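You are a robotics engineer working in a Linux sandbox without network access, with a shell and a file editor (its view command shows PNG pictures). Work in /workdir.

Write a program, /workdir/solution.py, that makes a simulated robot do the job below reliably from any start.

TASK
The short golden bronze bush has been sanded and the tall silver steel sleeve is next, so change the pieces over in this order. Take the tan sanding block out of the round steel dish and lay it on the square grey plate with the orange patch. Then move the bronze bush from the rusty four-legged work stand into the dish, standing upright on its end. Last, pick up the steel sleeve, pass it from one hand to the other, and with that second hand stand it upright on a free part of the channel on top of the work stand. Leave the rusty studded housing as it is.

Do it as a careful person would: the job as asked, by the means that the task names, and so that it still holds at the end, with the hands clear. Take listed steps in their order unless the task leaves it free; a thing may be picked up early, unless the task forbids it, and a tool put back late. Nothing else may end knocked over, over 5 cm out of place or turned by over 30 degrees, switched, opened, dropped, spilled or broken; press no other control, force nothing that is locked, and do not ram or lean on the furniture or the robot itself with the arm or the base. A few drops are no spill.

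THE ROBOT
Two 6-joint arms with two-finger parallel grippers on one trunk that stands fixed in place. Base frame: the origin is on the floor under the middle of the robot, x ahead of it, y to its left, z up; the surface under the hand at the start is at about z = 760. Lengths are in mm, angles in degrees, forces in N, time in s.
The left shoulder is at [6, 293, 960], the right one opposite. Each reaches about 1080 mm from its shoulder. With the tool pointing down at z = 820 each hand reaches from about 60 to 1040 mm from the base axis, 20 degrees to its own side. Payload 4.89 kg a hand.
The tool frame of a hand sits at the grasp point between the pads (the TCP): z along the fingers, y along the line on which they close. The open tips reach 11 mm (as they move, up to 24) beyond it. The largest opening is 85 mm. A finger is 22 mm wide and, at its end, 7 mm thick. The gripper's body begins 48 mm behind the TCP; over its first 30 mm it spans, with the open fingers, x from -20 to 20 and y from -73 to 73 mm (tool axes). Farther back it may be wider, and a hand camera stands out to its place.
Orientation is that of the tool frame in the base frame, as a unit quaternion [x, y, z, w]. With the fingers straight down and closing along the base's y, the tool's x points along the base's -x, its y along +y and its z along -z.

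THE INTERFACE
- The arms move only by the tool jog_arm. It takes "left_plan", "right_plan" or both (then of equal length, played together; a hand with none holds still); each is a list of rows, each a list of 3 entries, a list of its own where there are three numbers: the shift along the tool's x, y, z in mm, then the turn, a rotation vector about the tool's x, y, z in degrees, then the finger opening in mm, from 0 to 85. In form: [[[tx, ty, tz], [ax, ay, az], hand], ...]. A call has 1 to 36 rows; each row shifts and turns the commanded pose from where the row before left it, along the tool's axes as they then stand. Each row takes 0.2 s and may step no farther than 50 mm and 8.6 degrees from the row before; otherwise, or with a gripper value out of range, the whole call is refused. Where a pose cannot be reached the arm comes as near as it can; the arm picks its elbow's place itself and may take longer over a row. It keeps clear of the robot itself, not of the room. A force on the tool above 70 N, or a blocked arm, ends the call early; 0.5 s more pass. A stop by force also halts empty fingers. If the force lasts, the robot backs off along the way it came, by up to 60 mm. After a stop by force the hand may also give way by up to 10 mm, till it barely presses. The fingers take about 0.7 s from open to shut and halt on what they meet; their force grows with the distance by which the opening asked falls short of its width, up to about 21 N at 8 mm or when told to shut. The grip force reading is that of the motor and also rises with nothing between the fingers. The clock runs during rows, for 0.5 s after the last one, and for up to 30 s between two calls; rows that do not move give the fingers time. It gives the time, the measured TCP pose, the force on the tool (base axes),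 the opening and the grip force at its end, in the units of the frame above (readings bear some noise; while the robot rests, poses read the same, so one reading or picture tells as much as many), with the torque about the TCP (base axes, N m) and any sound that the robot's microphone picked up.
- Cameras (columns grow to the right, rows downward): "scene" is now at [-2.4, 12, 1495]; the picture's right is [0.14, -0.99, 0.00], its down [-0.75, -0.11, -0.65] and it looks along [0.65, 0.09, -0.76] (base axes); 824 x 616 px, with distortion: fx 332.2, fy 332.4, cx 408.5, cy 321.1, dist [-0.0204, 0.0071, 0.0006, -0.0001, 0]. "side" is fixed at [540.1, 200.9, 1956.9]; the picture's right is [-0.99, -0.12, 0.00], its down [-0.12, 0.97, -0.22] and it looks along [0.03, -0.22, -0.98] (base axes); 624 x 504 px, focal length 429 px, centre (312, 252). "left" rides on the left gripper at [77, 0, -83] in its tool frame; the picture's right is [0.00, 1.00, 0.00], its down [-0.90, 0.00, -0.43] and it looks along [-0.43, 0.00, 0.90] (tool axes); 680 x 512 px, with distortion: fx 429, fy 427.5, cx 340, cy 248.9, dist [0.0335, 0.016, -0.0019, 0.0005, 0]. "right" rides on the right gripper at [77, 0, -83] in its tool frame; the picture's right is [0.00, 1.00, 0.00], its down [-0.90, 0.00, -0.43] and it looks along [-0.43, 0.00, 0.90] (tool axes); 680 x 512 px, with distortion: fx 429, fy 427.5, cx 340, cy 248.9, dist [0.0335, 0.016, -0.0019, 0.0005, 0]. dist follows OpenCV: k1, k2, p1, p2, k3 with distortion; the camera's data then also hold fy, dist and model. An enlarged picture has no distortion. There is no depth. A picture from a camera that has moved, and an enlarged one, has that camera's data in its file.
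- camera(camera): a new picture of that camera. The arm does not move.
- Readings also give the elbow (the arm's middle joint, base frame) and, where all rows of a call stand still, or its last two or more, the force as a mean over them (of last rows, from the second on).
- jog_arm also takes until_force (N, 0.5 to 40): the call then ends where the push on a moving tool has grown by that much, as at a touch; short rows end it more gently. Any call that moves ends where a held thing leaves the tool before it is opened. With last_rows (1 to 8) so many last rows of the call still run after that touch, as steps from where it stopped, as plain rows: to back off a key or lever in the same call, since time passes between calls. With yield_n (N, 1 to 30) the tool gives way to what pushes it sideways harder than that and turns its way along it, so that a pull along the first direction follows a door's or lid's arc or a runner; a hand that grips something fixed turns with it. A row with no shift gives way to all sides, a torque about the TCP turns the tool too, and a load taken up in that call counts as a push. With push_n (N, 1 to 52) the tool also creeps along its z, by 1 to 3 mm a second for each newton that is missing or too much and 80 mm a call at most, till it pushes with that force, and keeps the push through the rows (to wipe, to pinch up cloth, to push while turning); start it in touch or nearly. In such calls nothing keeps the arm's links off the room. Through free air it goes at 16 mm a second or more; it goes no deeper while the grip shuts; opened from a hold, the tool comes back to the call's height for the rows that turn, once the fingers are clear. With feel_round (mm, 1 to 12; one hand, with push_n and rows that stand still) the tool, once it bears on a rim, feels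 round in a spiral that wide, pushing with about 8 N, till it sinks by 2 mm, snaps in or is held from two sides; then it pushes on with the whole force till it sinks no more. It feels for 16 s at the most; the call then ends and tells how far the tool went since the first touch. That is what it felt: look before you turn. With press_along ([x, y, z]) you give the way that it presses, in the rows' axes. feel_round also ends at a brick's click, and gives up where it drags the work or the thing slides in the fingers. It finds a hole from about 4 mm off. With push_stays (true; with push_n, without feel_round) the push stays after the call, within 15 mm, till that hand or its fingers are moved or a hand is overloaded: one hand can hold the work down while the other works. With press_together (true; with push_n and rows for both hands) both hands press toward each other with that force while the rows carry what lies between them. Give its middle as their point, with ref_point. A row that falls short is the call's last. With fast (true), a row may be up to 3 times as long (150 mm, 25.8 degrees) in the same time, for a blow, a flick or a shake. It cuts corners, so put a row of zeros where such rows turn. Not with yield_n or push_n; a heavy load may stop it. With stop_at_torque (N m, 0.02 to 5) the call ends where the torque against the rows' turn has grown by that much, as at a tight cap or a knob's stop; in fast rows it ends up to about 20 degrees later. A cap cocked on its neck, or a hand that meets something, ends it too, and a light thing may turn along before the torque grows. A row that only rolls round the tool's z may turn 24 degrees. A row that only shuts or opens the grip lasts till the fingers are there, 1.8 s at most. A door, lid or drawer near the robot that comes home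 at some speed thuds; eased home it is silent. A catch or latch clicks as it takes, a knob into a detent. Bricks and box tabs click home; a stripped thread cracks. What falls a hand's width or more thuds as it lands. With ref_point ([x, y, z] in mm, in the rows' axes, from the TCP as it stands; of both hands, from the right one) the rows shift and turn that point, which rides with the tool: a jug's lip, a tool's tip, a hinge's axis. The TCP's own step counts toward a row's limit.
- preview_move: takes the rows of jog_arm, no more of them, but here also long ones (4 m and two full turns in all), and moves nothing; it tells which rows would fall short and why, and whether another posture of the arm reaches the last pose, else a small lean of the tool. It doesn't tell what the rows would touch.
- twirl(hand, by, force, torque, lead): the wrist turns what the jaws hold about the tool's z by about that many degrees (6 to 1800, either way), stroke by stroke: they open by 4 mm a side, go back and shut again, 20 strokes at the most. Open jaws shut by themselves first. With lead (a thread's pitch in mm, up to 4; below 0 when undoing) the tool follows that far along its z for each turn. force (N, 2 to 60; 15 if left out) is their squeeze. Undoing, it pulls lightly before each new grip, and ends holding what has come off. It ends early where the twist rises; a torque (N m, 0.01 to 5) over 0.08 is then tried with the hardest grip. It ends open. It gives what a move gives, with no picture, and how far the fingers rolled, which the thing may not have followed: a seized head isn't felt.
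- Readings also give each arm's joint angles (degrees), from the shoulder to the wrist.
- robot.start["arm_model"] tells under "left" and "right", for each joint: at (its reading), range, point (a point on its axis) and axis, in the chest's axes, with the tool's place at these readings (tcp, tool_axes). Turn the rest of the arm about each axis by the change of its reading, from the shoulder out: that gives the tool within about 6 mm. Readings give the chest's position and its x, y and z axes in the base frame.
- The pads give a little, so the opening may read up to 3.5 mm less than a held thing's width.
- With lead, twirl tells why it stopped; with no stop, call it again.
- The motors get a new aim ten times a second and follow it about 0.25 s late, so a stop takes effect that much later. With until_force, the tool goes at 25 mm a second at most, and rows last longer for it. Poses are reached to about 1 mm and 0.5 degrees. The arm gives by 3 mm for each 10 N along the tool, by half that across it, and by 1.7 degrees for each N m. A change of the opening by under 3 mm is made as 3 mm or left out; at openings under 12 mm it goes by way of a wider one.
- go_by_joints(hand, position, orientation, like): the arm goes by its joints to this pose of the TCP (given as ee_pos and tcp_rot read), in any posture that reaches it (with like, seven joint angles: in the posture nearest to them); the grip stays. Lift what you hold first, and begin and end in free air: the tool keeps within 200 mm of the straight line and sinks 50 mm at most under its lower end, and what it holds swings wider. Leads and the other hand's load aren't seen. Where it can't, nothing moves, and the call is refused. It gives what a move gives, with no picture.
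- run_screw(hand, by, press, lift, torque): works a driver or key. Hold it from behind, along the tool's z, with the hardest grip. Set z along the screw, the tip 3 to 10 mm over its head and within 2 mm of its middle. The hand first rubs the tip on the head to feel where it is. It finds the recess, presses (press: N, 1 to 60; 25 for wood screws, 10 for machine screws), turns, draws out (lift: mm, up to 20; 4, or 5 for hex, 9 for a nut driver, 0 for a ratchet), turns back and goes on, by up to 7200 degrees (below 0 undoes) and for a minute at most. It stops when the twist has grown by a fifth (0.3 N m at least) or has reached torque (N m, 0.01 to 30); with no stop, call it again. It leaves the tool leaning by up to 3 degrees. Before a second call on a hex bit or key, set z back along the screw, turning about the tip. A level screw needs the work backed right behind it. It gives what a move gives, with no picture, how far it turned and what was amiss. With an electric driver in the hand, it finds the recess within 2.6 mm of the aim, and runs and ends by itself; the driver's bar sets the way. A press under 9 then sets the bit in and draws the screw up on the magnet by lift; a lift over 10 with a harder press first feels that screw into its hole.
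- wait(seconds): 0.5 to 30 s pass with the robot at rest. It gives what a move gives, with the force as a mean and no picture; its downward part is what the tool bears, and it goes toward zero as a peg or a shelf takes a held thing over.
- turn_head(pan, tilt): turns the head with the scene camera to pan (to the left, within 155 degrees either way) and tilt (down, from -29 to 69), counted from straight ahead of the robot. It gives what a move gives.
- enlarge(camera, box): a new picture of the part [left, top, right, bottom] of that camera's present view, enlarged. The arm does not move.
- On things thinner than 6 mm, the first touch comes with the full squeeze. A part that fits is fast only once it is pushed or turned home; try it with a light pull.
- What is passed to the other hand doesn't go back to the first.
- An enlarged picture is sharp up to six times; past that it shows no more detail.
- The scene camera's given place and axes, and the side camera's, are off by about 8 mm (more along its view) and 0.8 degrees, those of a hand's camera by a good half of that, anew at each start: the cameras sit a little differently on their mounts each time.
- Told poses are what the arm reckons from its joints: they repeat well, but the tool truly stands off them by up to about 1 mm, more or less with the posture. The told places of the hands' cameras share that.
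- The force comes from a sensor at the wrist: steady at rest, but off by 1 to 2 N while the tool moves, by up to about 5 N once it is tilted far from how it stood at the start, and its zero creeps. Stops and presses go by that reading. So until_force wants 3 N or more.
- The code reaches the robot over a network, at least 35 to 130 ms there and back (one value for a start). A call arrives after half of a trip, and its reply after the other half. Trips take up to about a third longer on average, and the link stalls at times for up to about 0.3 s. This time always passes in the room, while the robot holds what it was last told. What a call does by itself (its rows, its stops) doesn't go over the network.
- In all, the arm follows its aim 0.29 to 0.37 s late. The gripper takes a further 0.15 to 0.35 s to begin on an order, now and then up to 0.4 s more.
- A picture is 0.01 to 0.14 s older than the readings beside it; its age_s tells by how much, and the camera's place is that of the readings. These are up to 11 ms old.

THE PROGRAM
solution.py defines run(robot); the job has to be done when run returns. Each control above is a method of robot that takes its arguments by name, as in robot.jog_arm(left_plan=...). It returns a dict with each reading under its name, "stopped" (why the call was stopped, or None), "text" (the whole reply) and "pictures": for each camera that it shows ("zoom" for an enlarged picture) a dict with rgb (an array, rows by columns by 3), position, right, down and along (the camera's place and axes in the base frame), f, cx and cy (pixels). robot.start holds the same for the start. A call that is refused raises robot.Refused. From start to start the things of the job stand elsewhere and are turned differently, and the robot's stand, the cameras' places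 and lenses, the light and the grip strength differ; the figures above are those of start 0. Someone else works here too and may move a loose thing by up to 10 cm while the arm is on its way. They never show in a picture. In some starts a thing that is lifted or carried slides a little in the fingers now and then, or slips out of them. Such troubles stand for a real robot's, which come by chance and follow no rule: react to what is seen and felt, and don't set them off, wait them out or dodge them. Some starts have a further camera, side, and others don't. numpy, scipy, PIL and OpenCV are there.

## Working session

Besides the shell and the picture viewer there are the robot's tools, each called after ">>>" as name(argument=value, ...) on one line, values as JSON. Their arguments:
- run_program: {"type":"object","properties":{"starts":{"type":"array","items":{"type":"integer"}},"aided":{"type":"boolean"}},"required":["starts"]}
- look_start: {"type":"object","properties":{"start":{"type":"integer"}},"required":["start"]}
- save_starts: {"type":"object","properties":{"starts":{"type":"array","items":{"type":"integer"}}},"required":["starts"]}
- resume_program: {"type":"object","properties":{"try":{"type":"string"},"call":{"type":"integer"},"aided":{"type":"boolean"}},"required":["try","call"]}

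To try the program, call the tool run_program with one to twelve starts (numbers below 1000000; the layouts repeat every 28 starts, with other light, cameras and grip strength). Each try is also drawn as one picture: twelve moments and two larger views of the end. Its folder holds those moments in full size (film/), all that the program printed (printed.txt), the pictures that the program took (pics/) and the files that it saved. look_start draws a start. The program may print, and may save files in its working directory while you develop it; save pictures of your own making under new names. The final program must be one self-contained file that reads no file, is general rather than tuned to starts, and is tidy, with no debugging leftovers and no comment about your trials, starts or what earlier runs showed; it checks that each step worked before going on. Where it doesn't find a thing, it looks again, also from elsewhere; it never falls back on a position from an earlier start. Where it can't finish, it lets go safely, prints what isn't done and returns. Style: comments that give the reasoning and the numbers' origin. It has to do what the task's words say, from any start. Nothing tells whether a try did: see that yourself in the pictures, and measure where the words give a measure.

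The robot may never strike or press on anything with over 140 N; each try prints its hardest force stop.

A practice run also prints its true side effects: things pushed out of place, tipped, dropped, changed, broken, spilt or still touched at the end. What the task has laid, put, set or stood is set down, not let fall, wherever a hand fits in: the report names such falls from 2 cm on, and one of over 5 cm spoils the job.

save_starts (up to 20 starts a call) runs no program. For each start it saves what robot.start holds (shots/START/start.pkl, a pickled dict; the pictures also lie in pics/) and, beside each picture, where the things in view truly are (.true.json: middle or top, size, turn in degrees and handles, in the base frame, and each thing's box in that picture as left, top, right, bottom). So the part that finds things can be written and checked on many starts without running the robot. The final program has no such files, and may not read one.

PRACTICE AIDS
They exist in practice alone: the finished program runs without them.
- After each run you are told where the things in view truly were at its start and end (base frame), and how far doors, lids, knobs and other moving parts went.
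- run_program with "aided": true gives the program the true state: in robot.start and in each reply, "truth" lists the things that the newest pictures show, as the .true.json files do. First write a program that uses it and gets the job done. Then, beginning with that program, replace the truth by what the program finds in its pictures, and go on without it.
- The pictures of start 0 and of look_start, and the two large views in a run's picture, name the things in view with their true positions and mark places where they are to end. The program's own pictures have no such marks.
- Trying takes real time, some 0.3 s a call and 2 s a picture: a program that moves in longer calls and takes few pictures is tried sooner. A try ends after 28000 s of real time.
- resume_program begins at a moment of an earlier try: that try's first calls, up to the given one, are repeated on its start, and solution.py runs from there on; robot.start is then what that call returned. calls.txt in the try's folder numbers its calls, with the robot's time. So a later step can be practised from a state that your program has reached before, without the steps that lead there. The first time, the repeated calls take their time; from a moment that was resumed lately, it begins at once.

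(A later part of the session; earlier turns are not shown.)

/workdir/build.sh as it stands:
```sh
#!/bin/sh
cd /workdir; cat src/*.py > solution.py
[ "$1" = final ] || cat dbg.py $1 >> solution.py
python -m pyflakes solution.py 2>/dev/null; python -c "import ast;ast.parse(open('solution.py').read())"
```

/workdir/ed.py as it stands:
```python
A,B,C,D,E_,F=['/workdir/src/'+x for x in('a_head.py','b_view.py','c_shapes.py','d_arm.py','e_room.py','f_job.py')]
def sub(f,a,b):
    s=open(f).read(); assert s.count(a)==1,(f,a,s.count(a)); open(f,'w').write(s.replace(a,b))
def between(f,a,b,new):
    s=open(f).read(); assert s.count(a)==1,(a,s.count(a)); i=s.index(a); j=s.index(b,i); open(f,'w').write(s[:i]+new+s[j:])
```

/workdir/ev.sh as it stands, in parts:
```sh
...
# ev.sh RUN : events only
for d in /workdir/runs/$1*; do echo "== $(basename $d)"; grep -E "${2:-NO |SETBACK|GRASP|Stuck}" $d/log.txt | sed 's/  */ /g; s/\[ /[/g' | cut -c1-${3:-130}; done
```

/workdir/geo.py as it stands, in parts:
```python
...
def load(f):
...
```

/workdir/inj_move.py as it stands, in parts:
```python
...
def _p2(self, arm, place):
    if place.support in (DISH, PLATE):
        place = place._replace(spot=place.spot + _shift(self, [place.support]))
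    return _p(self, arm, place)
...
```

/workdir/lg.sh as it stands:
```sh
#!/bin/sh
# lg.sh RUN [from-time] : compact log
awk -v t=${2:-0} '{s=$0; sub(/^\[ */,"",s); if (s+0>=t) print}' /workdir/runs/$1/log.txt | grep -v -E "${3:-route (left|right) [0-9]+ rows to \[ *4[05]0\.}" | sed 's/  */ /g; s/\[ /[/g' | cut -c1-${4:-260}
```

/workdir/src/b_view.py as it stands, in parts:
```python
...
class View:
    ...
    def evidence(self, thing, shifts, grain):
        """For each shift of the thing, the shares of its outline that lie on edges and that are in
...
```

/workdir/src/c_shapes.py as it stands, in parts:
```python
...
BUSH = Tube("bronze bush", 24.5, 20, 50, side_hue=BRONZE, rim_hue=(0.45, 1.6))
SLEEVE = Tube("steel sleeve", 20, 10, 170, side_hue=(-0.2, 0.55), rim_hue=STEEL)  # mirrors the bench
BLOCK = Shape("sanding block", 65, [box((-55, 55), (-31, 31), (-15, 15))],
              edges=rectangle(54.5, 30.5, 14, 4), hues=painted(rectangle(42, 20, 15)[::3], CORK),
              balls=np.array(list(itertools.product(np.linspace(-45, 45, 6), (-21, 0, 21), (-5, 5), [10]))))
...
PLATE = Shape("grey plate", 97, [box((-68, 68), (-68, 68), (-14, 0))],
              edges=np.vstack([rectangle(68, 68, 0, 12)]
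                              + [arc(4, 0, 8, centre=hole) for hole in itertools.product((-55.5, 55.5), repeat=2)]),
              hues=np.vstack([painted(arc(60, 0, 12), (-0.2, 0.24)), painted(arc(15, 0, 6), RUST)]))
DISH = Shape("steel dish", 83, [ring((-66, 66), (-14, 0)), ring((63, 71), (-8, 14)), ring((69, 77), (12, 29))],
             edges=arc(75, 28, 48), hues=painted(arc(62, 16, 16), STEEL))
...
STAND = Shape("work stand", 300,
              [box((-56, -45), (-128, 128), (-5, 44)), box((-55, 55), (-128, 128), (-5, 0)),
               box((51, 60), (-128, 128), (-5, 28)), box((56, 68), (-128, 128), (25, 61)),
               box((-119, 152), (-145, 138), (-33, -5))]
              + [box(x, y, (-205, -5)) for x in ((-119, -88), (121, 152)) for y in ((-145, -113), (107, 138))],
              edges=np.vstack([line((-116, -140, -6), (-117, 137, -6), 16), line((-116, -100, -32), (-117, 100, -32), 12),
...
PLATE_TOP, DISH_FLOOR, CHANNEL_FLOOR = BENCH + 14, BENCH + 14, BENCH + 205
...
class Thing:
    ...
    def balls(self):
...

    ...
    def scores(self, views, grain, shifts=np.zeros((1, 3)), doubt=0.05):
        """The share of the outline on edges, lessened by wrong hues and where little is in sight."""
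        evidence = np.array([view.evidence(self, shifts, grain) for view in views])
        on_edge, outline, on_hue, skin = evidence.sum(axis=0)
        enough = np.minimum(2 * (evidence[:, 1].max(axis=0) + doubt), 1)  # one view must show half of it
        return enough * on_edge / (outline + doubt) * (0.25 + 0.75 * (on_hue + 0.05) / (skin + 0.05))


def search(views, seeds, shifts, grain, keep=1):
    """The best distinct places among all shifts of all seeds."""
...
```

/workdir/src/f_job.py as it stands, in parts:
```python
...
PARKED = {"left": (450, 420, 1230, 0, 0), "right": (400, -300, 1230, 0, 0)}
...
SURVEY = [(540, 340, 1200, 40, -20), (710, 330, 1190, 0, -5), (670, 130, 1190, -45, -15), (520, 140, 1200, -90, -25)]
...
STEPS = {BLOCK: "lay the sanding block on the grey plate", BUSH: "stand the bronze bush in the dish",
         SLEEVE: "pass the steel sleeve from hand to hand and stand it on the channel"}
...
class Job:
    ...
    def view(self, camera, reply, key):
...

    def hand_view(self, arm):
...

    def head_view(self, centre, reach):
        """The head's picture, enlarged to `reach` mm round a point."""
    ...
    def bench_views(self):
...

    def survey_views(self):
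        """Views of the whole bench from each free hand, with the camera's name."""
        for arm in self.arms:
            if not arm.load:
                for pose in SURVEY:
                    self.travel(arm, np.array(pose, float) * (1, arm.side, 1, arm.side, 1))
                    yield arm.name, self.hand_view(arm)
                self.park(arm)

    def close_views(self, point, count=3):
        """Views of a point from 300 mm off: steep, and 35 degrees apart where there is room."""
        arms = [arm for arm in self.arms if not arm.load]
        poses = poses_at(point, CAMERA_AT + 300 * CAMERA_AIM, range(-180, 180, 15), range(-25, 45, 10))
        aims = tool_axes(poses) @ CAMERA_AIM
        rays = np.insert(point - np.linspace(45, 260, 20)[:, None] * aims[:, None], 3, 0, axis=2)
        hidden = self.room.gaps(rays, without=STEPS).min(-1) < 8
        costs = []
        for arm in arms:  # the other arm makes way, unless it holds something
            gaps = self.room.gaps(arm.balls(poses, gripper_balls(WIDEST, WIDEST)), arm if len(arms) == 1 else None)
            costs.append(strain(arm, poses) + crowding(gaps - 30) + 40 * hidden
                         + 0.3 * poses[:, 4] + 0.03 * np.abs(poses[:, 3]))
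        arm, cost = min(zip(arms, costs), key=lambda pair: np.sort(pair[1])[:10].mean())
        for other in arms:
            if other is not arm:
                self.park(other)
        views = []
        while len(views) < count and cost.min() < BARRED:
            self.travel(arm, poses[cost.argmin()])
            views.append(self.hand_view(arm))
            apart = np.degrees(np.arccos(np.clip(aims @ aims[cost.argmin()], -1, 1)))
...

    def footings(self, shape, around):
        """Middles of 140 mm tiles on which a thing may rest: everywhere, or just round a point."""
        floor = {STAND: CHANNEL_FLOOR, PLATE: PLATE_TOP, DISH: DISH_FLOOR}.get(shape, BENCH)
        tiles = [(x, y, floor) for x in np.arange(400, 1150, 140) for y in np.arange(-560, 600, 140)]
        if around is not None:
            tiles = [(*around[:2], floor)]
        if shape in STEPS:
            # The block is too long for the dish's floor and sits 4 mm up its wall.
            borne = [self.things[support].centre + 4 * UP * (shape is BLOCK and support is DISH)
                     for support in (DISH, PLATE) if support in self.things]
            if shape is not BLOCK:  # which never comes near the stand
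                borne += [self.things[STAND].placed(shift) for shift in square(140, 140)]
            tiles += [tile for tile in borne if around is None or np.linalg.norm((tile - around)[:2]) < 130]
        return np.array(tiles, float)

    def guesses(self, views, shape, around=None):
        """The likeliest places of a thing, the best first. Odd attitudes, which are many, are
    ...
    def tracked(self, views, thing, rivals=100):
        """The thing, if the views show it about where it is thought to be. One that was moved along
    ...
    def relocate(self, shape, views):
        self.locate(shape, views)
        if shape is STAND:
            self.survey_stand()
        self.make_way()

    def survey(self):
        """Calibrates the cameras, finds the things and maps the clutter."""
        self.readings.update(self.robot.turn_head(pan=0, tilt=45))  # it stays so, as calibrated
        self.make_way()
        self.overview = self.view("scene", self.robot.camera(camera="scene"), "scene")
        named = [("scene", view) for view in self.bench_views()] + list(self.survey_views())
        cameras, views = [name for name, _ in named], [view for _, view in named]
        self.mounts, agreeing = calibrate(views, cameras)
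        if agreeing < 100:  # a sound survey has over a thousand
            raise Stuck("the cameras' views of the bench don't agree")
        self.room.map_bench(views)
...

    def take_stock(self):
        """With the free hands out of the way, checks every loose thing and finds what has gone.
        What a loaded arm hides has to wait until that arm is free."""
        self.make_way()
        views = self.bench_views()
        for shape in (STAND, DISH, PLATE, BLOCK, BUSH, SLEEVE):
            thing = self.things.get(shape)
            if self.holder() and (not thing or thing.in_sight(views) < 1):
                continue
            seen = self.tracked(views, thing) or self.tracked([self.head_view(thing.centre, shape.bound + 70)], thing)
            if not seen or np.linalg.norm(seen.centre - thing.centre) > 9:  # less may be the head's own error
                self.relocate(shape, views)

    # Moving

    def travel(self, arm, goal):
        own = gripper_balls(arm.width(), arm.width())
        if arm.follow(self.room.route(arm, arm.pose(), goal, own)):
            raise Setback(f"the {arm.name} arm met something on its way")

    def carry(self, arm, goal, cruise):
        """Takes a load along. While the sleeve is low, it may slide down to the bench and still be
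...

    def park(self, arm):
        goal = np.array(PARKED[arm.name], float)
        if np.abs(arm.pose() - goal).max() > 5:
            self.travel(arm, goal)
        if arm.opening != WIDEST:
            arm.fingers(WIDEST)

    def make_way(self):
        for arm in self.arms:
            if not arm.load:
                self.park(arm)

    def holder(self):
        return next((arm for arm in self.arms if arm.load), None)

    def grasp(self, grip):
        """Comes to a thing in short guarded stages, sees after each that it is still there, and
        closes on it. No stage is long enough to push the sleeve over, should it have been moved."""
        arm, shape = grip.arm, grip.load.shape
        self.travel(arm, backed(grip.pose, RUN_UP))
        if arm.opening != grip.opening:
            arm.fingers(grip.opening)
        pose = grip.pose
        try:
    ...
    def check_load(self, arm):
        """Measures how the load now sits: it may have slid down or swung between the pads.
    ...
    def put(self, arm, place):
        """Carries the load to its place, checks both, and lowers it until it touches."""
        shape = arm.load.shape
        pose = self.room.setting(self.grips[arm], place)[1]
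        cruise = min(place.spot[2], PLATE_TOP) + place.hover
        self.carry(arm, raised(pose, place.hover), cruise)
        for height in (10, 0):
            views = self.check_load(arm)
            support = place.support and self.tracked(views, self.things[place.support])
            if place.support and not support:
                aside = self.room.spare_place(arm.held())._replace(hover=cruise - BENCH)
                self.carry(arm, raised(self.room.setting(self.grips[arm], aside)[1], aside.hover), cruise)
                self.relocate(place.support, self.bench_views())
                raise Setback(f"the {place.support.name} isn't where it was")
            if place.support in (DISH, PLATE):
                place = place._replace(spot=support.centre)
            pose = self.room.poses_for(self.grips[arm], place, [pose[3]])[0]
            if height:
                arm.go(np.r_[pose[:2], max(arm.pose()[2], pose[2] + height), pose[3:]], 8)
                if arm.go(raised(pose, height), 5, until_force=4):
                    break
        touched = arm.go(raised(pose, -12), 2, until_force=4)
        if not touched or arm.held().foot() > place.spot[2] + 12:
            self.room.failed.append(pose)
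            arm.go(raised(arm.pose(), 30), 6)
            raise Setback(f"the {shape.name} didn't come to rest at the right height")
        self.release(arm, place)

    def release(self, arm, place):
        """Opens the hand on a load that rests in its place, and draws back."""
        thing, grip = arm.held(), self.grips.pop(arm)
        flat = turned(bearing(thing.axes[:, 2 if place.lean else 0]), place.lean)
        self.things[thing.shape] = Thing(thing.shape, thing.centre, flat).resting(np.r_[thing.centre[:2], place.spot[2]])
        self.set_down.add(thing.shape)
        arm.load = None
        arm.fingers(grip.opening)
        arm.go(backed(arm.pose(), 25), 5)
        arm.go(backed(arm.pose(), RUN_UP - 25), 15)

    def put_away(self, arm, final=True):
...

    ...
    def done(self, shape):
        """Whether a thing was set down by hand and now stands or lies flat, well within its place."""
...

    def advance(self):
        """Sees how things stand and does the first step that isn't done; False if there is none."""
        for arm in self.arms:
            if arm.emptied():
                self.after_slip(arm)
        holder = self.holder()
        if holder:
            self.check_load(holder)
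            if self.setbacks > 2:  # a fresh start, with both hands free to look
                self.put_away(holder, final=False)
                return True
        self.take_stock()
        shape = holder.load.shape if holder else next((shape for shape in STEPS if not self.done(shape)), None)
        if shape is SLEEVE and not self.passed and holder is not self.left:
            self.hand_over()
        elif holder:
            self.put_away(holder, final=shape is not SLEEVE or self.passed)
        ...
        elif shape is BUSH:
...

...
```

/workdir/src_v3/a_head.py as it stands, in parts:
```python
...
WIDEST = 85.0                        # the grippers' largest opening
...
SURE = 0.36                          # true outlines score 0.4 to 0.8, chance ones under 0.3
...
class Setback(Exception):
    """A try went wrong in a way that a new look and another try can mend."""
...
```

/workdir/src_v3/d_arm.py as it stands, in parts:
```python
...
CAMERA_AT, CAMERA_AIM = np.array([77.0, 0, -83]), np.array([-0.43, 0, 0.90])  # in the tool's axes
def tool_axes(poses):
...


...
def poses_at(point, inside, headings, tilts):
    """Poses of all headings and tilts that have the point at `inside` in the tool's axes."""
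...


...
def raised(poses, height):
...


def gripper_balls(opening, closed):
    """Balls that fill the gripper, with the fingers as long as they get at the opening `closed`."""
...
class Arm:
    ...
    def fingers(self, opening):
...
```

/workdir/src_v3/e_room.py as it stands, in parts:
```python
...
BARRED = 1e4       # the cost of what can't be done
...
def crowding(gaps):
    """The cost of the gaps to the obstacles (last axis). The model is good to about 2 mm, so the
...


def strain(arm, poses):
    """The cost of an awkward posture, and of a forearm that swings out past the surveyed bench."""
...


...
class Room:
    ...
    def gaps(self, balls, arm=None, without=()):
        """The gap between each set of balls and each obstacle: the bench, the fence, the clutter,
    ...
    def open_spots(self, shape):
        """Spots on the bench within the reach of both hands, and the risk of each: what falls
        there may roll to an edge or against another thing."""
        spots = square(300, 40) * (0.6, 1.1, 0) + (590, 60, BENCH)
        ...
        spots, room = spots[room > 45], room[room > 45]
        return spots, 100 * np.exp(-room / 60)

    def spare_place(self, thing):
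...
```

View /workdir/runs/021_start20/film.png

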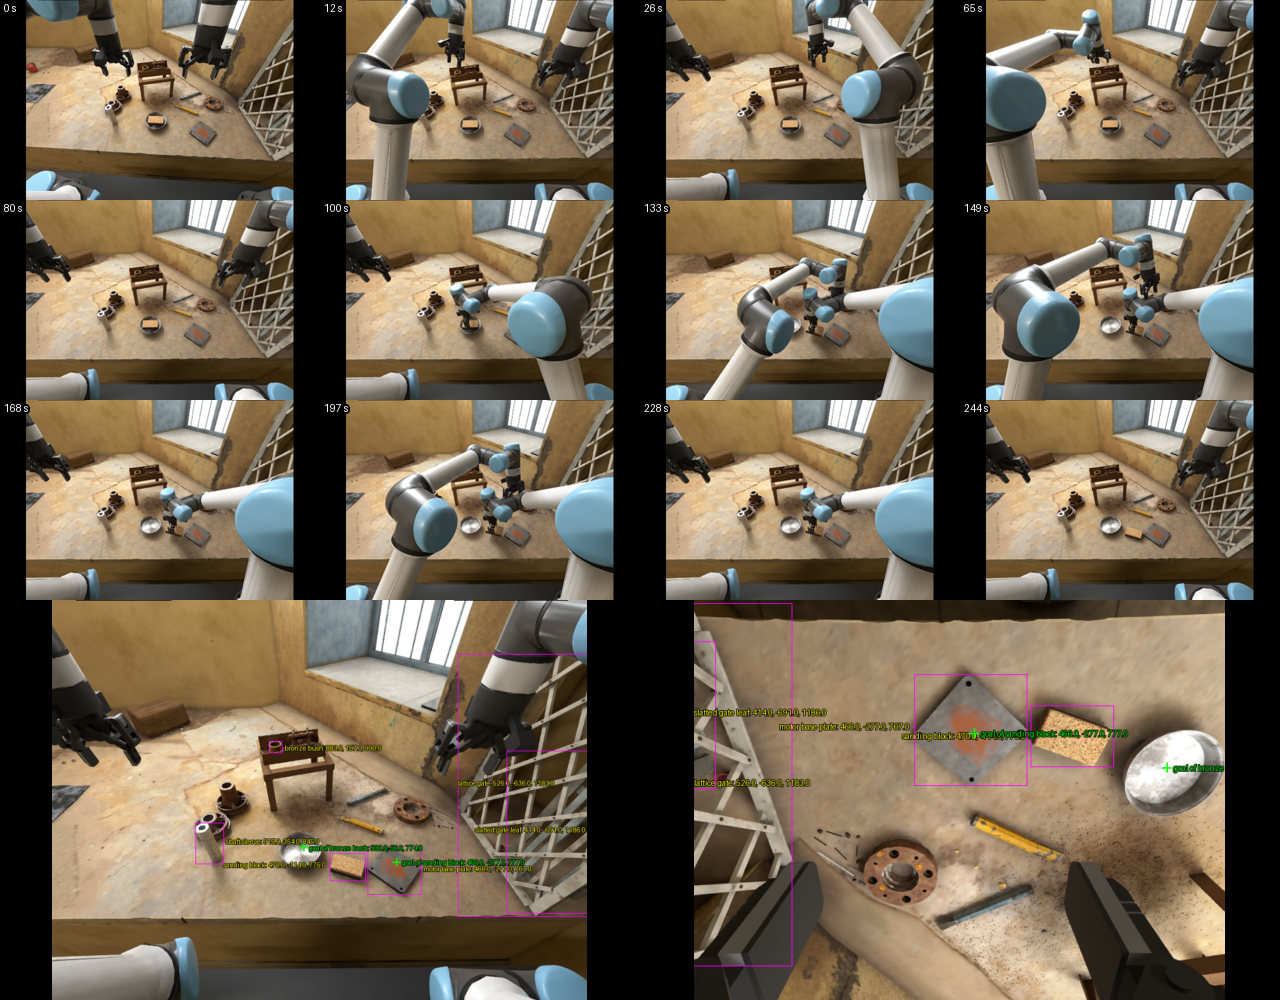

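```bash
cd /workdir && python - <<'E'
from ed import *
sub(C,'''        evidence = np.array([view.evidence(self, shifts, grain) for view in views])
        on_edge, outline, on_hue, skin = evidence.sum(axis=0)
        enough = np.minimum(2 * (evidence[:, 1].max(axis=0) + doubt), 1)  # one view must show half of it
''','''        evidence = np.reshape([view.evidence(self, shifts, grain) for view in views], (-1, 4, len(shifts)))
        on_edge, outline, on_hue, skin = evidence.sum(axis=0)
        enough = np.minimum(2 * (evidence[:, 1].max(axis=0, initial=0) + doubt), 1)  # half of it in one view
''')
between(F,'    def survey_views(self):','    def footings(','''    def survey_views(self):
        """Views of the whole bench from each hand, with the camera's name."""
        for arm in self.arms:
            self.make_way(but=arm)
            for pose in SURVEY:
                self.travel(arm, np.array(pose, float) * (1, arm.side, 1, arm.side, 1))
                yield arm.name, self.hand_view(arm)
        self.make_way()

    def close_views(self, point, count=3):
        """Views of a point from 300 mm off: steep, and 35 degrees apart where there is room."""
        poses = poses_at(point, CAMERA_AT + 300 * CAMERA_AIM, range(-180, 180, 15), range(-25, 45, 10))
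        aims = tool_axes(poses) @ CAMERA_AIM
        rays = np.insert(point - np.linspace(45, 260, 20)[:, None] * aims[:, None], 3, 0, axis=2)
        hidden = self.room.gaps(rays, without=STEPS).min(-1) < 8
        costs = {arm: crowding(self.room.gaps(arm.balls(poses, gripper_balls(WIDEST, WIDEST))) - 30)
                 + strain(arm, poses) + 40 * hidden + 0.3 * poses[:, 4] + 0.03 * np.abs(poses[:, 3])
                 for arm in self.arms}
        arm = min(costs, key=lambda arm: np.sort(costs[arm])[:10].mean())
        self.make_way(but=arm)
        cost, views = costs[arm], []
        while len(views) < count and cost.min() < BARRED:
            self.travel(arm, poses[cost.argmin()])
            views.append(self.hand_view(arm))
            apart = np.degrees(np.arccos(np.clip(aims @ aims[cost.argmin()], -1, 1)))
            cost = cost + 3 * np.maximum(35 - apart, 0) + BARRED * (apart < 8)
        return views

''')
between(F,'    def take_stock(self):','    # Moving','''    def take_stock(self):
        """With both hands out of the way, checks every loose thing and finds what has gone."""
        views = self.bench_views()
        for shape in (STAND, DISH, PLATE, BLOCK, BUSH, SLEEVE):
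            thing = self.things[shape]
            seen = self.tracked(views, thing) or self.tracked([self.head_view(thing.centre, shape.bound + 70)], thing)
            if not seen or np.linalg.norm(seen.centre - thing.centre) > 9:  # less may be the head's own error
                self.relocate(shape, views)

''')
between(F,'    def park(self, arm):','    def grasp(','''    def park(self, arm):
        goal = np.array(PARKED[arm.name], float)
        if np.abs(arm.pose() - goal).max() > 5:
            self.travel(arm, goal)
        if arm.opening != WIDEST:
            arm.fingers(WIDEST)

    def make_way(self, but=None):
        """Parks the empty hands, first the one that is farther out."""
        for arm in sorted(self.arms, key=lambda arm: arm.side * arm.pose()[1]):
            if arm is not but and not arm.load:
                self.park(arm)

''')
between(F,'''            if place.support and not support:
''','''            if place.support in (DISH, PLATE):''','''            if place.support and not support:
                self.seek_support(arm, place.support, views)
                raise Setback(f"the {place.support.name} isn't where it was")
''')
sub(F,'''        cruise = min(place.spot[2], PLATE_TOP) + place.hover
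        self.carry(arm, raised(pose, place.hover), cruise)
''','''        self.carry(arm, raised(pose, place.hover), min(place.spot[2], PLATE_TOP) + place.hover)
''')
sub(F,'''    def release(self, arm, place):''','''    def seek_support(self, arm, shape, views):
        """Notes the new place of a plate or dish that these views plainly show near by. Otherwise
        the load is set aside, so that both hands are free for a search."""
        near = [hit for hit in self.guesses(views, shape) if hit.score > SURE + 0.1
                and np.linalg.norm(hit.centre - self.things[shape].centre) < 130]
        if near and shape is not STAND:
            self.things[shape] = near[0]
        else:
            self.put_away(arm, final=False)

    def release(self, arm, place):''')
between(F,'''        holder = self.holder()
        if holder:
            self.check_load(holder)''','''        if shape is SLEEVE and not self.passed''','''        self.make_way()
        holder = next((arm for arm in self.arms if arm.load), None)
        if holder:
            self.check_load(holder)
            if self.setbacks > 2:  # a fresh start, with both hands free to look
                self.put_away(holder, final=False)
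                return True
            shape = holder.load.shape
        else:
            self.take_stock()
            shape = next((shape for shape in STEPS if not self.done(shape)), None)
''')
sub(E_,'''        """Spots on the bench within the reach of both hands, and the risk of each: what falls
        there may roll to an edge or against another thing."""''','''        """Spots on the bench within the reach of both hands, and the risk of each: what falls
        there may roll to an edge or against another thing, or a try has failed there before."""''')
sub(E_,'''        return spots, 100 * np.exp(-room / 60)
''','''        return spots, 100 * np.exp(-room / 60) + sum(
            30 * np.exp(-np.linalg.norm(spots[:, :2] - pose[:2], axis=1) / 60) for pose in self.failed)
''')
E
grep -n "holder()" src/*.py; ./build.sh inj_move.py
```

```text
(no output)
```

>>> run_program(starts=[20,21,26,22])

```text
start 20: the program ran to its end; ended at 477 s after 227 calls; force stops 0; side effects: none; picture: runs/022_start20/film.png
truly, at the start (base frame, mm): sanding block middle [530.0, 50.0, 793.0], turned -90.0 degrees; motor base plate middle [466.0, -277.0, 767.0], turned -43.0 degrees; bronze bush middle [883.0, 157.0, 990.0], turned -90.0 degrees; nut dish top [530.0, 50.0, 774.0], turned -90.0 degrees; shaft sleeve middle [515.0, 354.0, 845.0], turned 108.0 degrees
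truly, at the end (base frame, mm): sanding block middle [466.0, -277.0, 789.0], turned -90.0 degrees; motor base plate middle [466.0, -277.0, 767.0], turned -43.0 degrees; bronze bush middle [526.0, 51.0, 799.0], turned -116.0 degrees; nut dish top [530.0, 50.0, 774.0], turned -90.0 degrees; shaft sleeve middle [879.0, 158.0, 1050.0], turned -176.0 degrees; lattice gate middle [526.0, -636.0, 1183.0], turned to 0.0 degrees (shut 32.0, open -35.0); slatted gate leaf middle [414.0, -691.0, 1186.0], turned to 0.0 degrees (shut 0.0, open 170.0)
truly, parts that move: lattice gate turns from 32 (shut) to -35 (open) degrees: 0 at the start, 0 to 0 on the way, 0 at the end; slatted gate leaf turns from 0 (shut) to 170 (open) degrees: 0 at the start, 0 to 0 on the way, 0 at the end
INJECT move grey plate [ 60.6 -15.8   0. ]
Trying again: the grey plate isn't where it was.
INJECT move bronze bush [-7.5 27.9  0. ]
Trying again: the bronze bush isn't where it was.
INJECT move steel dish [55.6 -2.   0. ]
Trying again: what was held has slipped out of the fingers.
Trying again: the bronze bush isn't where it was.
INJECT move steel sleeve [-40.8 -14.7   0. ]
Trying again: the steel sleeve isn't where it was.
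Done: the block is on the plate, the bush in the dish and the sleeve on the channel.

start 21: the program ran to its end; ended at 440 s after 219 calls; force stops 0; side effects: none; picture: runs/022_start21/film.png
truly, at the start (base frame, mm): sanding block middle [580.0, 100.0, 793.0], turned -90.0 degrees; motor base plate middle [517.0, -249.0, 767.0], turned 174.0 degrees; bronze bush middle [933.0, 207.0, 990.0], turned -90.0 degrees; nut dish top [580.0, 100.0, 774.0], turned -90.0 degrees; shaft sleeve middle [503.0, 387.0, 845.0], turned -105.0 degrees; work stand channel top [951.0, 140.0, 965.0], turned -75.0 degrees; lattice gate middle [576.0, -586.0, 1183.0], turned to 0.0 degrees (shut 32.0, open -35.0)
truly, at the end (base frame, mm): sanding block middle [516.0, -249.0, 789.0], turned -90.0 degrees; motor base plate middle [517.0, -249.0, 767.0], turned 174.0 degrees; bronze bush middle [580.0, 100.0, 799.0], turned -97.0 degrees; nut dish top [580.0, 100.0, 774.0], turned -90.0 degrees; shaft sleeve middle [930.0, 208.0, 1050.0], turned -23.0 degrees; work stand channel top [951.0, 140.0, 965.0], turned -75.0 degrees; lattice gate middle [576.0, -586.0, 1183.0], turned to 0.0 degrees (shut 32.0, open -35.0); slatted gate leaf middle [464.0, -641.0, 1186.0], turned to 0.0 degrees (shut 0.0, open 170.0)
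truly, parts that move: lattice gate turns from 32 (shut) to -35 (open) degrees: 0 at the start, 0 to 0 on the way, 0 at the end; slatted gate leaf turns from 0 (shut) to 170 (open) degrees: 0 at the start, 0 to 0 on the way, 0 at the end
INJECT move grey plate [-66.7 -59.5   0. ]
Trying again: the grey plate isn't where it was.
INJECT move bronze bush [-7.3 27.2  0. ]
Trying again: the bronze bush isn't where it was.
INJECT move steel dish [30.3 29.4  0. ]
Trying again: the steel dish isn't where it was.
INJECT move steel sleeve [-87.  -44.9   0. ]
Trying again: the steel sleeve isn't where it was.
Trying again: the steel sleeve isn't where it was.
Trying again: the steel sleeve slid in the fingers or touched something.
Done: the block is on the plate, the bush in the dish and the sleeve on the channel.

start 26: the program ran to its end; ended at 478 s after 225 calls; force stops 0; side effects: none; picture: runs/022_start26/film.png
truly, at the start (base frame, mm): sanding block middle [530.0, 100.0, 793.0], turned -90.0 degrees; motor base plate middle [437.0, -248.0, 767.0], turned -25.0 degrees; bronze bush middle [883.0, 207.0, 990.0], turned -90.0 degrees; nut dish top [530.0, 100.0, 774.0], turned -90.0 degrees; shaft sleeve middle [464.0, 409.0, 845.0], turned 45.0 degrees; work stand channel top [901.0, 140.0, 965.0], turned -75.0 degrees
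truly, at the end (base frame, mm): sanding block middle [437.0, -248.0, 789.0], turned -110.0 degrees; motor base plate middle [437.0, -248.0, 767.0], turned -25.0 degrees; bronze bush middle [530.0, 100.0, 799.0], turned -90.0 degrees; nut dish top [531.0, 100.0, 774.0], turned -90.0 degrees; shaft sleeve middle [882.0, 208.0, 1050.0], turned 110.0 degrees; work stand channel top [901.0, 140.0, 965.0], turned -75.0 degrees; lattice gate middle [527.0, -586.0, 1183.0], turned to 0.0 degrees (shut 32.0, open -35.0); slatted gate leaf middle [414.0, -641.0, 1186.0], turned to 0.0 degrees (shut 0.0, open 170.0)
truly, parts that move: lattice gate turns from 32 (shut) to -35 (open) degrees: 0 at the start, 0 to 0 on the way, 0 at the end; slatted gate leaf turns from 0 (shut) to 170 (open) degrees: 0 at the start, 0 to 0 on the way, 0 at the end
INJECT move sanding block [-17.8  55.4   0. ]
Trying again: the sanding block isn't where it was.
INJECT move grey plate [ 35.4 -69.2   0. ]
Trying again: the grey plate isn't where it was.
INJECT move bronze bush [-5.6 20.8  0. ]
Trying again: the bronze bush isn't where it was.
INJECT move steel dish [-36.6 -24.3   0. ]
Trying again: the steel dish isn't where it was.
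INJECT move steel sleeve [ 70.5 -54.1   0. ]
Trying again: the steel sleeve isn't where it was.
Trying again: the steel sleeve isn't where it was.
Done: the block is on the plate, the bush in the dish and the sleeve on the channel.

start 22: the program ran to its end; ended at 442 s after 203 calls; force stops 0; side effects: none; picture: runs/022_start22/film.png
truly, at the start (base frame, mm): sanding block middle [530.0, 50.0, 793.0], turned -90.0 degrees; motor base plate middle [491.0, -270.0, 767.0], turned -71.0 degrees; bronze bush middle [883.0, 157.0, 990.0], turned -90.0 degrees; nut dish top [530.0, 50.0, 774.0], turned -90.0 degrees; shaft sleeve middle [454.0, 337.0, 845.0], turned 30.0 degrees; work stand channel top [901.0, 90.0, 965.0], turned -75.0 degrees
truly, at the end (base frame, mm): sanding block middle [490.0, -270.0, 789.0], turned -90.0 degrees; motor base plate middle [491.0, -270.0, 767.0], turned -71.0 degrees; bronze bush middle [528.0, 50.0, 799.0], turned -120.0 degrees; nut dish top [529.0, 50.0, 774.0], turned -90.0 degrees; shaft sleeve middle [881.0, 158.0, 1050.0], turned 122.0 degrees; work stand channel top [901.0, 90.0, 965.0], turned -75.0 degrees; lattice gate middle [526.0, -636.0, 1183.0], turned to 0.0 degrees (shut 32.0, open -35.0); slatted gate leaf middle [414.0, -691.0, 1186.0], turned to 0.0 degrees (shut 0.0, open 170.0)
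truly, parts that move: lattice gate turns from 32 (shut) to -35 (open) degrees: 0 at the start, 0 to 0 on the way, 0 at the end; slatted gate leaf turns from 0 (shut) to 170 (open) degrees: 0 at the start, 0 to 0 on the way, 0 at the end
INJECT move sanding block [ 56.9 -16.9   0. ]
Trying again: the sanding block isn't where it was.
INJECT move grey plate [ 2.5 29.8  0. ]
Trying again: the grey plate isn't where it was.
INJECT move bronze bush [-4.8 17.8  0. ]
Trying again: the bronze bush isn't where it was.
INJECT move steel dish [-32.9  87.6   0. ]
Trying again: the steel dish isn't where it was.
INJECT move steel sleeve [29.2 10.2  0. ]
Trying again: the steel sleeve isn't where it was.
Done: the block is on the plate, the bush in the dish and the sleeve on the channel.
```

```bash
cd /workdir && for s in 21 26; do echo == $s; t=$(grep "INJECT move steel sleeve" runs/022_start$s/log.txt | sed 's/^\[ *//; s/\].*//'); ./lg.sh 022_start$s $t "route|2v OK (stand|dish|plate|block|bush)" 210 | head -58; done
```

```text
== 21
[244.4] jog left 2 [450.5 421.9 1229.5 0.1 -0.3] w85.0 F[-0.2 -0.1 0.7] 
[244.4] tracked 2v OK sleeve[504.6 386.5 845. ] lean0 yaw0 s0.64 d[0.3 0.4 0. ] vis1.0 far0.64@1 
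[244.4] INJECT move steel sleeve [-87. -44.9 0. ]
[244.4] grips right 1065 5 [70. 45.] o85 | 6 [60. 45.] o85 | 6 [80. 45.] o85 (1.1s)
[244.4] meeting [758. 54.3 939.7 90. 45. ] 
[244.4] GRASP right steel sleeve 5 [415.4 335.9 904.7 70. 45. ] 85 40 0
[251.2] jog right 17 [387.8 262.7 982.8 70.1 45. ] w84.8 F[-1.3 -0.4 -1.2] 
[251.2] tracked 1v NO sleeve[425.5 332.2 845. ] lean0 yaw0 s0.19 d[8.2 -9. 0. ] vis1.0 far0.72@96 
[251.2] SETBACK the steel sleeve isn't where it was
[252.6] jog right 2 [388.2 262.6 982.6 70.1 44.9] w84.8 F[-1.3 -0.2 -1.1] 
[253.6] jog right 1 [389.2 263.6 982.3 70.1 44.9] w84.8 F[-1.5 -0.7 -0.7] 
[261.5] jog right 17 [397.3 -300.8 1228.3 -0.2 -0. ] w84.8 F[1. 0.6 -0.3] 
[261.5] tracked 2v NO sleeve[426. 330.5 845. ] lean0 yaw0 s0.13 d[8.7 -10.7 0. ] vis1.0 far0.63@98 
[261.5] tracked 1v NO sleeve[425.2 329.5 845. ] lean0 yaw0 s0.13 d[7.9 -11.7 0. ] vis1.0 far0.72@98 
[261.5] guesses 2v None sleeve[504.6 386.5 845. ] lean0 yaw0 s0.63 | sleeve[807. 189.9 845. ] lean0 yaw0 s0.21 | sleeve[830.8 267.3 845. ] lean0 yaw0 s0.18 (1.1s)
[265.9] jog left 6 [536.8 377.8 1037. -15.3 -24.6] w85.0 F[0.5 -0.4 0.3] 
[268.7] jog left 9 [434.7 317. 1011.8 45.2 15.2] w85.0 F[0.6 -0.4 0.1] 
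[271.3] jog left 8 [530. 291. 1011.2 105. 15.1] w85.0 F[0.2 -0.3 0.3] 
[271.3] guesses 3v [504.6 386.5 845. ] sleeve[505. 385.6 845. ] lean0 yaw0 s0.60 
[275.5] jog left 14 [449.4 420.2 1230.4 0.1 0.2] w85.0 F[0.4 0.5 -0.3] 
[275.5] grips right 762 5 [50. 45.] o85 | 5 [60. 45.] o85 | 5 [40. 45.] o85 
[275.5] meeting [758. 54.3 939.7 90. 45. ] 
[275.5] GRASP right steel sleeve 5 [503.1 380.3 904.7 70. 45. ] 85 40 0
[281.3] jog right 18 [475.8 306.6 982.5 69.9 44.6] w84.8 F[-1. -0.5 -0.9] 
[281.3] tracked 1v OK sleeve[501.9 385.7 845. ] lean0 yaw0 s0.76 d[-3.1 0.1 0. ] vis1.0 far0.76@3 
[283.8] jog right 7 [481. 328.1 960.3 69.9 45.2] w84.8 F[-1. -0.5 -0.2] 
[283.8] tracked 1v OK sleeve[502. 386.5 845. ] lean0 yaw0 s0.71 d[0.1 0.8 0. ] vis1.0 far0.71@1 
[286.0] jog right 6 [487.6 346.2 941.7 70.4 44.8] w84.8 F[-0.7 -0.7 -0.9] 
[286.0] tracked 1v OK sleeve[502.6 388.2 845. ] lean0 yaw0 s0.75 d[0.7 1.8 0. ] vis1.0 far0.75@2 
[288.3] jog right 6 [495. 365.5 922.9 69.9 45. ] w84.8 F[-0.9 -0.6 -0.9] 
[288.3] tracked 1v OK sleeve[502.6 388.3 845. ] lean0 yaw0 s0.78 d[-0.1 0. 0. ] vis1.0 far0.77@2 
[290.6] jog right 6 [499.9 382.3 904.9 69.8 45.2] w84.8 F[-1.1 -0.7 -1.2] 
[290.6] tracked 1v OK sleeve[504.3 390.4 845. ] lean0 yaw0 s0.75 d[1.7 2.1 0. ] vis1.0 far0.75@3 
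[292.8] jog right 2 [500.8 382.7 905.2 69.7 45.2] w40.0 F[0. -0.8 -1.3] 
[294.5] jog right 4 [500.1 382.3 922. 69.8 45.3] w40.0 F[-0.8 -0.8 -12.1] 
[313.2] jog right 17 [759.2 54.9 940. 90.3 45.1] w39.6 F[-0.7 -1. -12.3] 
[313.2] check_load sleeve[759. 53.6 876.7] lean4 yaw90 s0.00 in tool [45.7 -0. 43.8] s0.37 
[313.2] grips left 47 65 [-40. 75.] o85 | 67 [-50. 75.] o85 | 68 [-70. 60.] o85 (2.0s)
[313.2] GRASP left steel sleeve 65 [753.1 59.4 891. -40. 75. ] 85 40 0
[319.7] jog left 15 [669.6 127.2 919.9 -40. 74.8] w85.0 F[1.2 0.9 2. ] 
[319.7] tracked 1v OK sleeve[771. 50.3 876.7] lean4 yaw90 s0.43 d[12.1 -3.3 0. ] vis1.0 far0.43@13 
[322.6] jog left 9 [706.5 105.5 910.7 -40.1 75.1] w85.0 F[0.7 0.6 1.6] 
[322.6] tracked 1v OK sleeve[763.6 55.2 876.7] lean4 yaw90 s0.36 d[-7.5 4.9 0. ] vis1.0 far0.30@22 
[324.5] jog left 4 [719.4 93.4 904.5 -40. 75.1] w85.0 F[0.5 0.5 1.6] 
[324.5] tracked 1v NO sleeve[760. 57.8 876.7] lean4 yaw90 s0.41 d[-3.6 2.6 0. ] vis1.0 far0.61@133 
[324.5] SETBACK the steel sleeve isn't where it was
[326.0] jog left 2 [719.4 93.3 904.5 -40. 75.1] w85.0 F[0.6 0.3 1.6] 
[327.9] jog left 6 [676.6 129.3 919.3 -40. 75.2] w85.0 F[0.9 0.5 1.7] 
[335.6] jog left 15 [449.8 419.8 1231.9 -0. -0.1] w85.0 F[0.6 0.7 0.4] 
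[335.6] check_load sleeve[759.2 53.7 876.5] lean4 yaw90 s0.00 in tool [45.7 -0. 43.8] s0.34 
[335.6] meeting [493.3 277.3 943.2 75. 48.7] 
[338.3] jog right 4 [759.5 55. 957.4 90.3 45. ] w39.6 F[-1. -0.1 -12.7] 
[347.3] jog right 15 [678.3 212.8 943. 82.8 47. ] w40.4 F[-1.2 0.1 -1.1] stopped in row 8 (right hand): the force on the tool changed 
[347.3] check_load sleeve[679.9 223.5 845.1] lean0 yaw83 s0.00 in tool [64.2 0.1 74.8] s0.54 
[350.3] jog right 2 [677.8 212.3 942.5 82.8 47.3] w84.8 F[-0.2 -0.3 -1.2] 
[352.0] jog right 5 [676.2 195.1 956.2 82.9 46.7] w84.8 F[-1.4 -0.4 -1.1] 
[354.0] jog right 6 [668.7 133.7 1014.6 82.8 46.8] w84.8 F[-1.4 -0.4 -0.6] 
[354.0] SETBACK the steel sleeve slid in the fingers or touched something
== 26
[323.7] jog left 2 [450.5 419.2 1230.8 -0.2 0.2] w85.0 F[-0.4 -1.3 -0.4] 
[323.7] tracked 2v OK sleeve[463.1 408.8 845. ] lean0 yaw0 s0.64 d[-1. 0. 0.] vis1.0 far0.64@1 
[323.7] INJECT move steel sleeve [70.5 -54.1 0. ]
[323.7] grips right 900 5 [50. 45.] o85 | 5 [40. 45.] o85 | 5 [60. 45.] o85 (1.2s)
[323.7] meeting [710. 54.3 939.7 90. 45. ] 
[323.7] GRASP right steel sleeve 5 [532.7 349.4 904.7 70. 45. ] 85 40 0
[331.1] jog right 18 [506. 276.2 982.1 70. 44.8] w85.0 F[0.1 4.1 -0.1] 
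[331.1] tracked 1v NO sleeve[534.7 347.1 845. ] lean0 yaw0 s-0.00 d[0.1 -7.6 0. ] vis1.0 far0.74@88 
[331.1] SETBACK the steel sleeve isn't where it was
[332.6] jog right 2 [506. 276.1 982.2 70. 44.9] w85.0 F[-0.1 4.1 -0.3] 
[333.6] jog right 1 [506. 276.1 982.2 70. 44.9] w85.0 F[-0.1 3.8 -0.3] 
[341.7] jog right 18 [400.9 -301.1 1227.8 0.1 -0.1] w85.0 F[-0.4 0.2 0.1] 
[341.7] tracked 2v NO sleeve[537.9 350.6 845. ] lean0 yaw0 s0.02 d[3.3 -4.1 0. ] vis1.0 far0.64@90 
[341.7] tracked 1v NO sleeve[538. 350.3 845. ] lean0 yaw0 s0.02 d[3.4 -4.4 0. ] vis1.0 far0.71@90 
[341.7] guesses 2v None sleeve[463. 408.8 845. ] lean0 yaw0 s0.64 | sleeve[824.1 -47.4 845. ] lean0 yaw0 s0.21 | sleeve[459.3 122. 845. ] lean0 yaw0 s0.20 (1.3s)
[346.5] jog left 7 [489.9 392.8 1037.3 -29.7 -25. ] w85.0 F[-1.1 -0.2 0. ] 
[349.9] jog left 12 [413.8 324. 1011.8 60. 15.1] w85.0 F[-0.1 -0.5 -0.9] 
[352.4] jog left 8 [512.1 322.8 1011.9 119.7 15.2] w85.0 F[-0.6 -0.6 0.1] 
[352.4] guesses 3v [463. 408.8 845. ] sleeve[464.1 408.8 845. ] lean0 yaw0 s0.69 
[357.2] jog left 16 [449.1 420.3 1229.3 0.1 0. ] w85.0 F[-0.3 -1.1 -0.1] 
[357.2] grips right 732 5 [60. 45.] o85 | 5 [50. 45.] o85 | 5 [70. 45.] o85 
[357.2] meeting [710. 54.3 939.7 90. 45. ] 
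[357.2] GRASP right steel sleeve 5 [462.2 403.5 904.7 70. 45. ] 85 40 0
[363.2] jog right 19 [437. 330.7 984.2 69.6 44.9] w85.0 F[-0.2 4.2 -0.7] 
[363.2] tracked 1v OK sleeve[464.1 407.2 845. ] lean0 yaw0 s0.80 d[-0. -1.7 0. ] vis1.0 far0.80@2 
[365.5] jog right 6 [443. 348.6 960.7 70.1 45. ] w85.0 F[-0.2 4.2 -0.4] 
[365.5] tracked 1v OK sleeve[464.2 407.1 845. ] lean0 yaw0 s0.77 d[0.1 -0. 0. ] vis1.0 far0.78@0 
[367.8] jog right 6 [450. 367.3 941.5 70.1 45. ] w85.0 F[-0.1 4.4 0. ] 
[367.8] tracked 1v OK sleeve[464.6 407.6 845. ] lean0 yaw0 s0.78 d[0.4 0.5 0. ] vis1.0 far0.78@1 
[370.1] jog right 6 [455.8 384.7 922.9 70.1 45. ] w85.0 F[0.1 4.1 -0.4] 
[370.1] tracked 1v OK sleeve[464.6 407.9 845. ] lean0 yaw0 s0.82 d[-0. 0.3 0. ] vis1.0 far0.70@6 
[372.3] jog right 6 [463.1 402.8 904.7 70.2 45.1] w85.0 F[0.3 4.2 -0.1] 
[372.3] tracked 1v OK sleeve[464.5 407.5 845. ] lean0 yaw0 s0.74 d[-0. -0.1 0. ] vis1.0 far0.74@0 
[374.6] jog right 2 [462.6 403.2 904.8 70.2 45.1] w40.0 F[-0.6 4.6 -0.5] 
[376.3] jog right 4 [463. 402.4 922.1 70.2 45. ] w40.0 F[0.3 4.3 -12.5] 
[395.2] jog right 17 [709. 53.5 940.4 89.5 45. ] w40.0 F[-0.6 4.4 -12. ] 
[395.2] check_load sleeve[709.3 59.1 880.7] lean0 yaw89 s0.00 in tool [38.2 0. 46.2] s0.34 
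[395.2] grips left 40 67 [-70. 60.] o85 | 68 [-70. 65.] o85 | 69 [-70. 55.] o85 (2.1s)
[395.2] GRASP left steel sleeve 67 [706.9 65.6 893.4 -70. 60. ] 85 40 0
[402.1] jog left 16 [674.8 154.3 949.4 -70.1 60.2] w85.0 F[0.1 -0.5 -0.4] 
[402.1] tracked 1v OK sleeve[709.4 60. 880.7] lean0 yaw89 s0.48 d[0.2 0.9 0. ] vis1.0 far0.56@93 
[404.4] jog left 6 [683.7 131.5 933.5 -70. 60.1] w85.0 F[0.4 -0.1 -0.2] 
[404.4] tracked 1v NO sleeve[709.3 60. 880.7] lean0 yaw89 s0.46 d[-0.1 0. 0. ] vis1.0 far0.59@102 
[404.4] SETBACK the steel sleeve isn't where it was
[405.9] jog left 2 [683.6 131.5 933.6 -69.8 60.2] w85.0 F[0.4 -0.3 0. ] 
[407.4] jog left 4 [674.1 155.9 948.5 -69.9 59.6] w85.0 F[0.2 -0.8 -0.9] 
[415.4] jog left 16 [450.4 420.8 1229.8 -0.3 0.2] w85.0 F[-0.5 -0.9 0. ] 
[415.4] check_load sleeve[709.5 59.9 881.1] lean0 yaw90 s0.00 in tool [38.2 0. 46.2] s0.34 
[415.4] meeting [663.5 186.5 939.7 105. 45. ] 
[418.0] jog right 4 [708.8 53.8 958.9 90. 44.9] w40.0 F[-0.3 4.3 -12.6] 
[425.0] jog right 6 [664.7 186.6 940. 104.8 45. ] w40.0 F[-0.5 3.1 -11.8] 
[425.0] check_load sleeve[663.1 192.1 880.3] lean0 yaw105 s0.00 in tool [38.2 0. 46.2] s0.63 
[425.0] grips left 99 56 [-60. 55.] o85 | 59 [-60. 50.] o85 | 60 [-60. 60.] o85 (2.7s)
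[425.0] GRASP left steel sleeve 60 [659.7 198.1 893. -60. 60. ] 85 40 0
[431.8] jog left 13 [612. 281.5 947.8 -59.8 60. ] w85.0 F[0.6 0.3 0. ] 
[431.8] tracked 1v OK sleeve[662.7 192.7 880.3] lean0 yaw105 s0.65 d[-0.5 0.7 0. ] vis1.0 far0.65@1 
[434.0] jog left 6 [624.6 258.6 932.4 -59.6 60. ] w85.0 F[0.5 0. 0. ] 
[434.0] tracked 1v OK sleeve[662.4 192.8 880.3] lean0 yaw105 s0.55 d[-0.3 0.1 0. ] vis1.0 far0.49@118 
```

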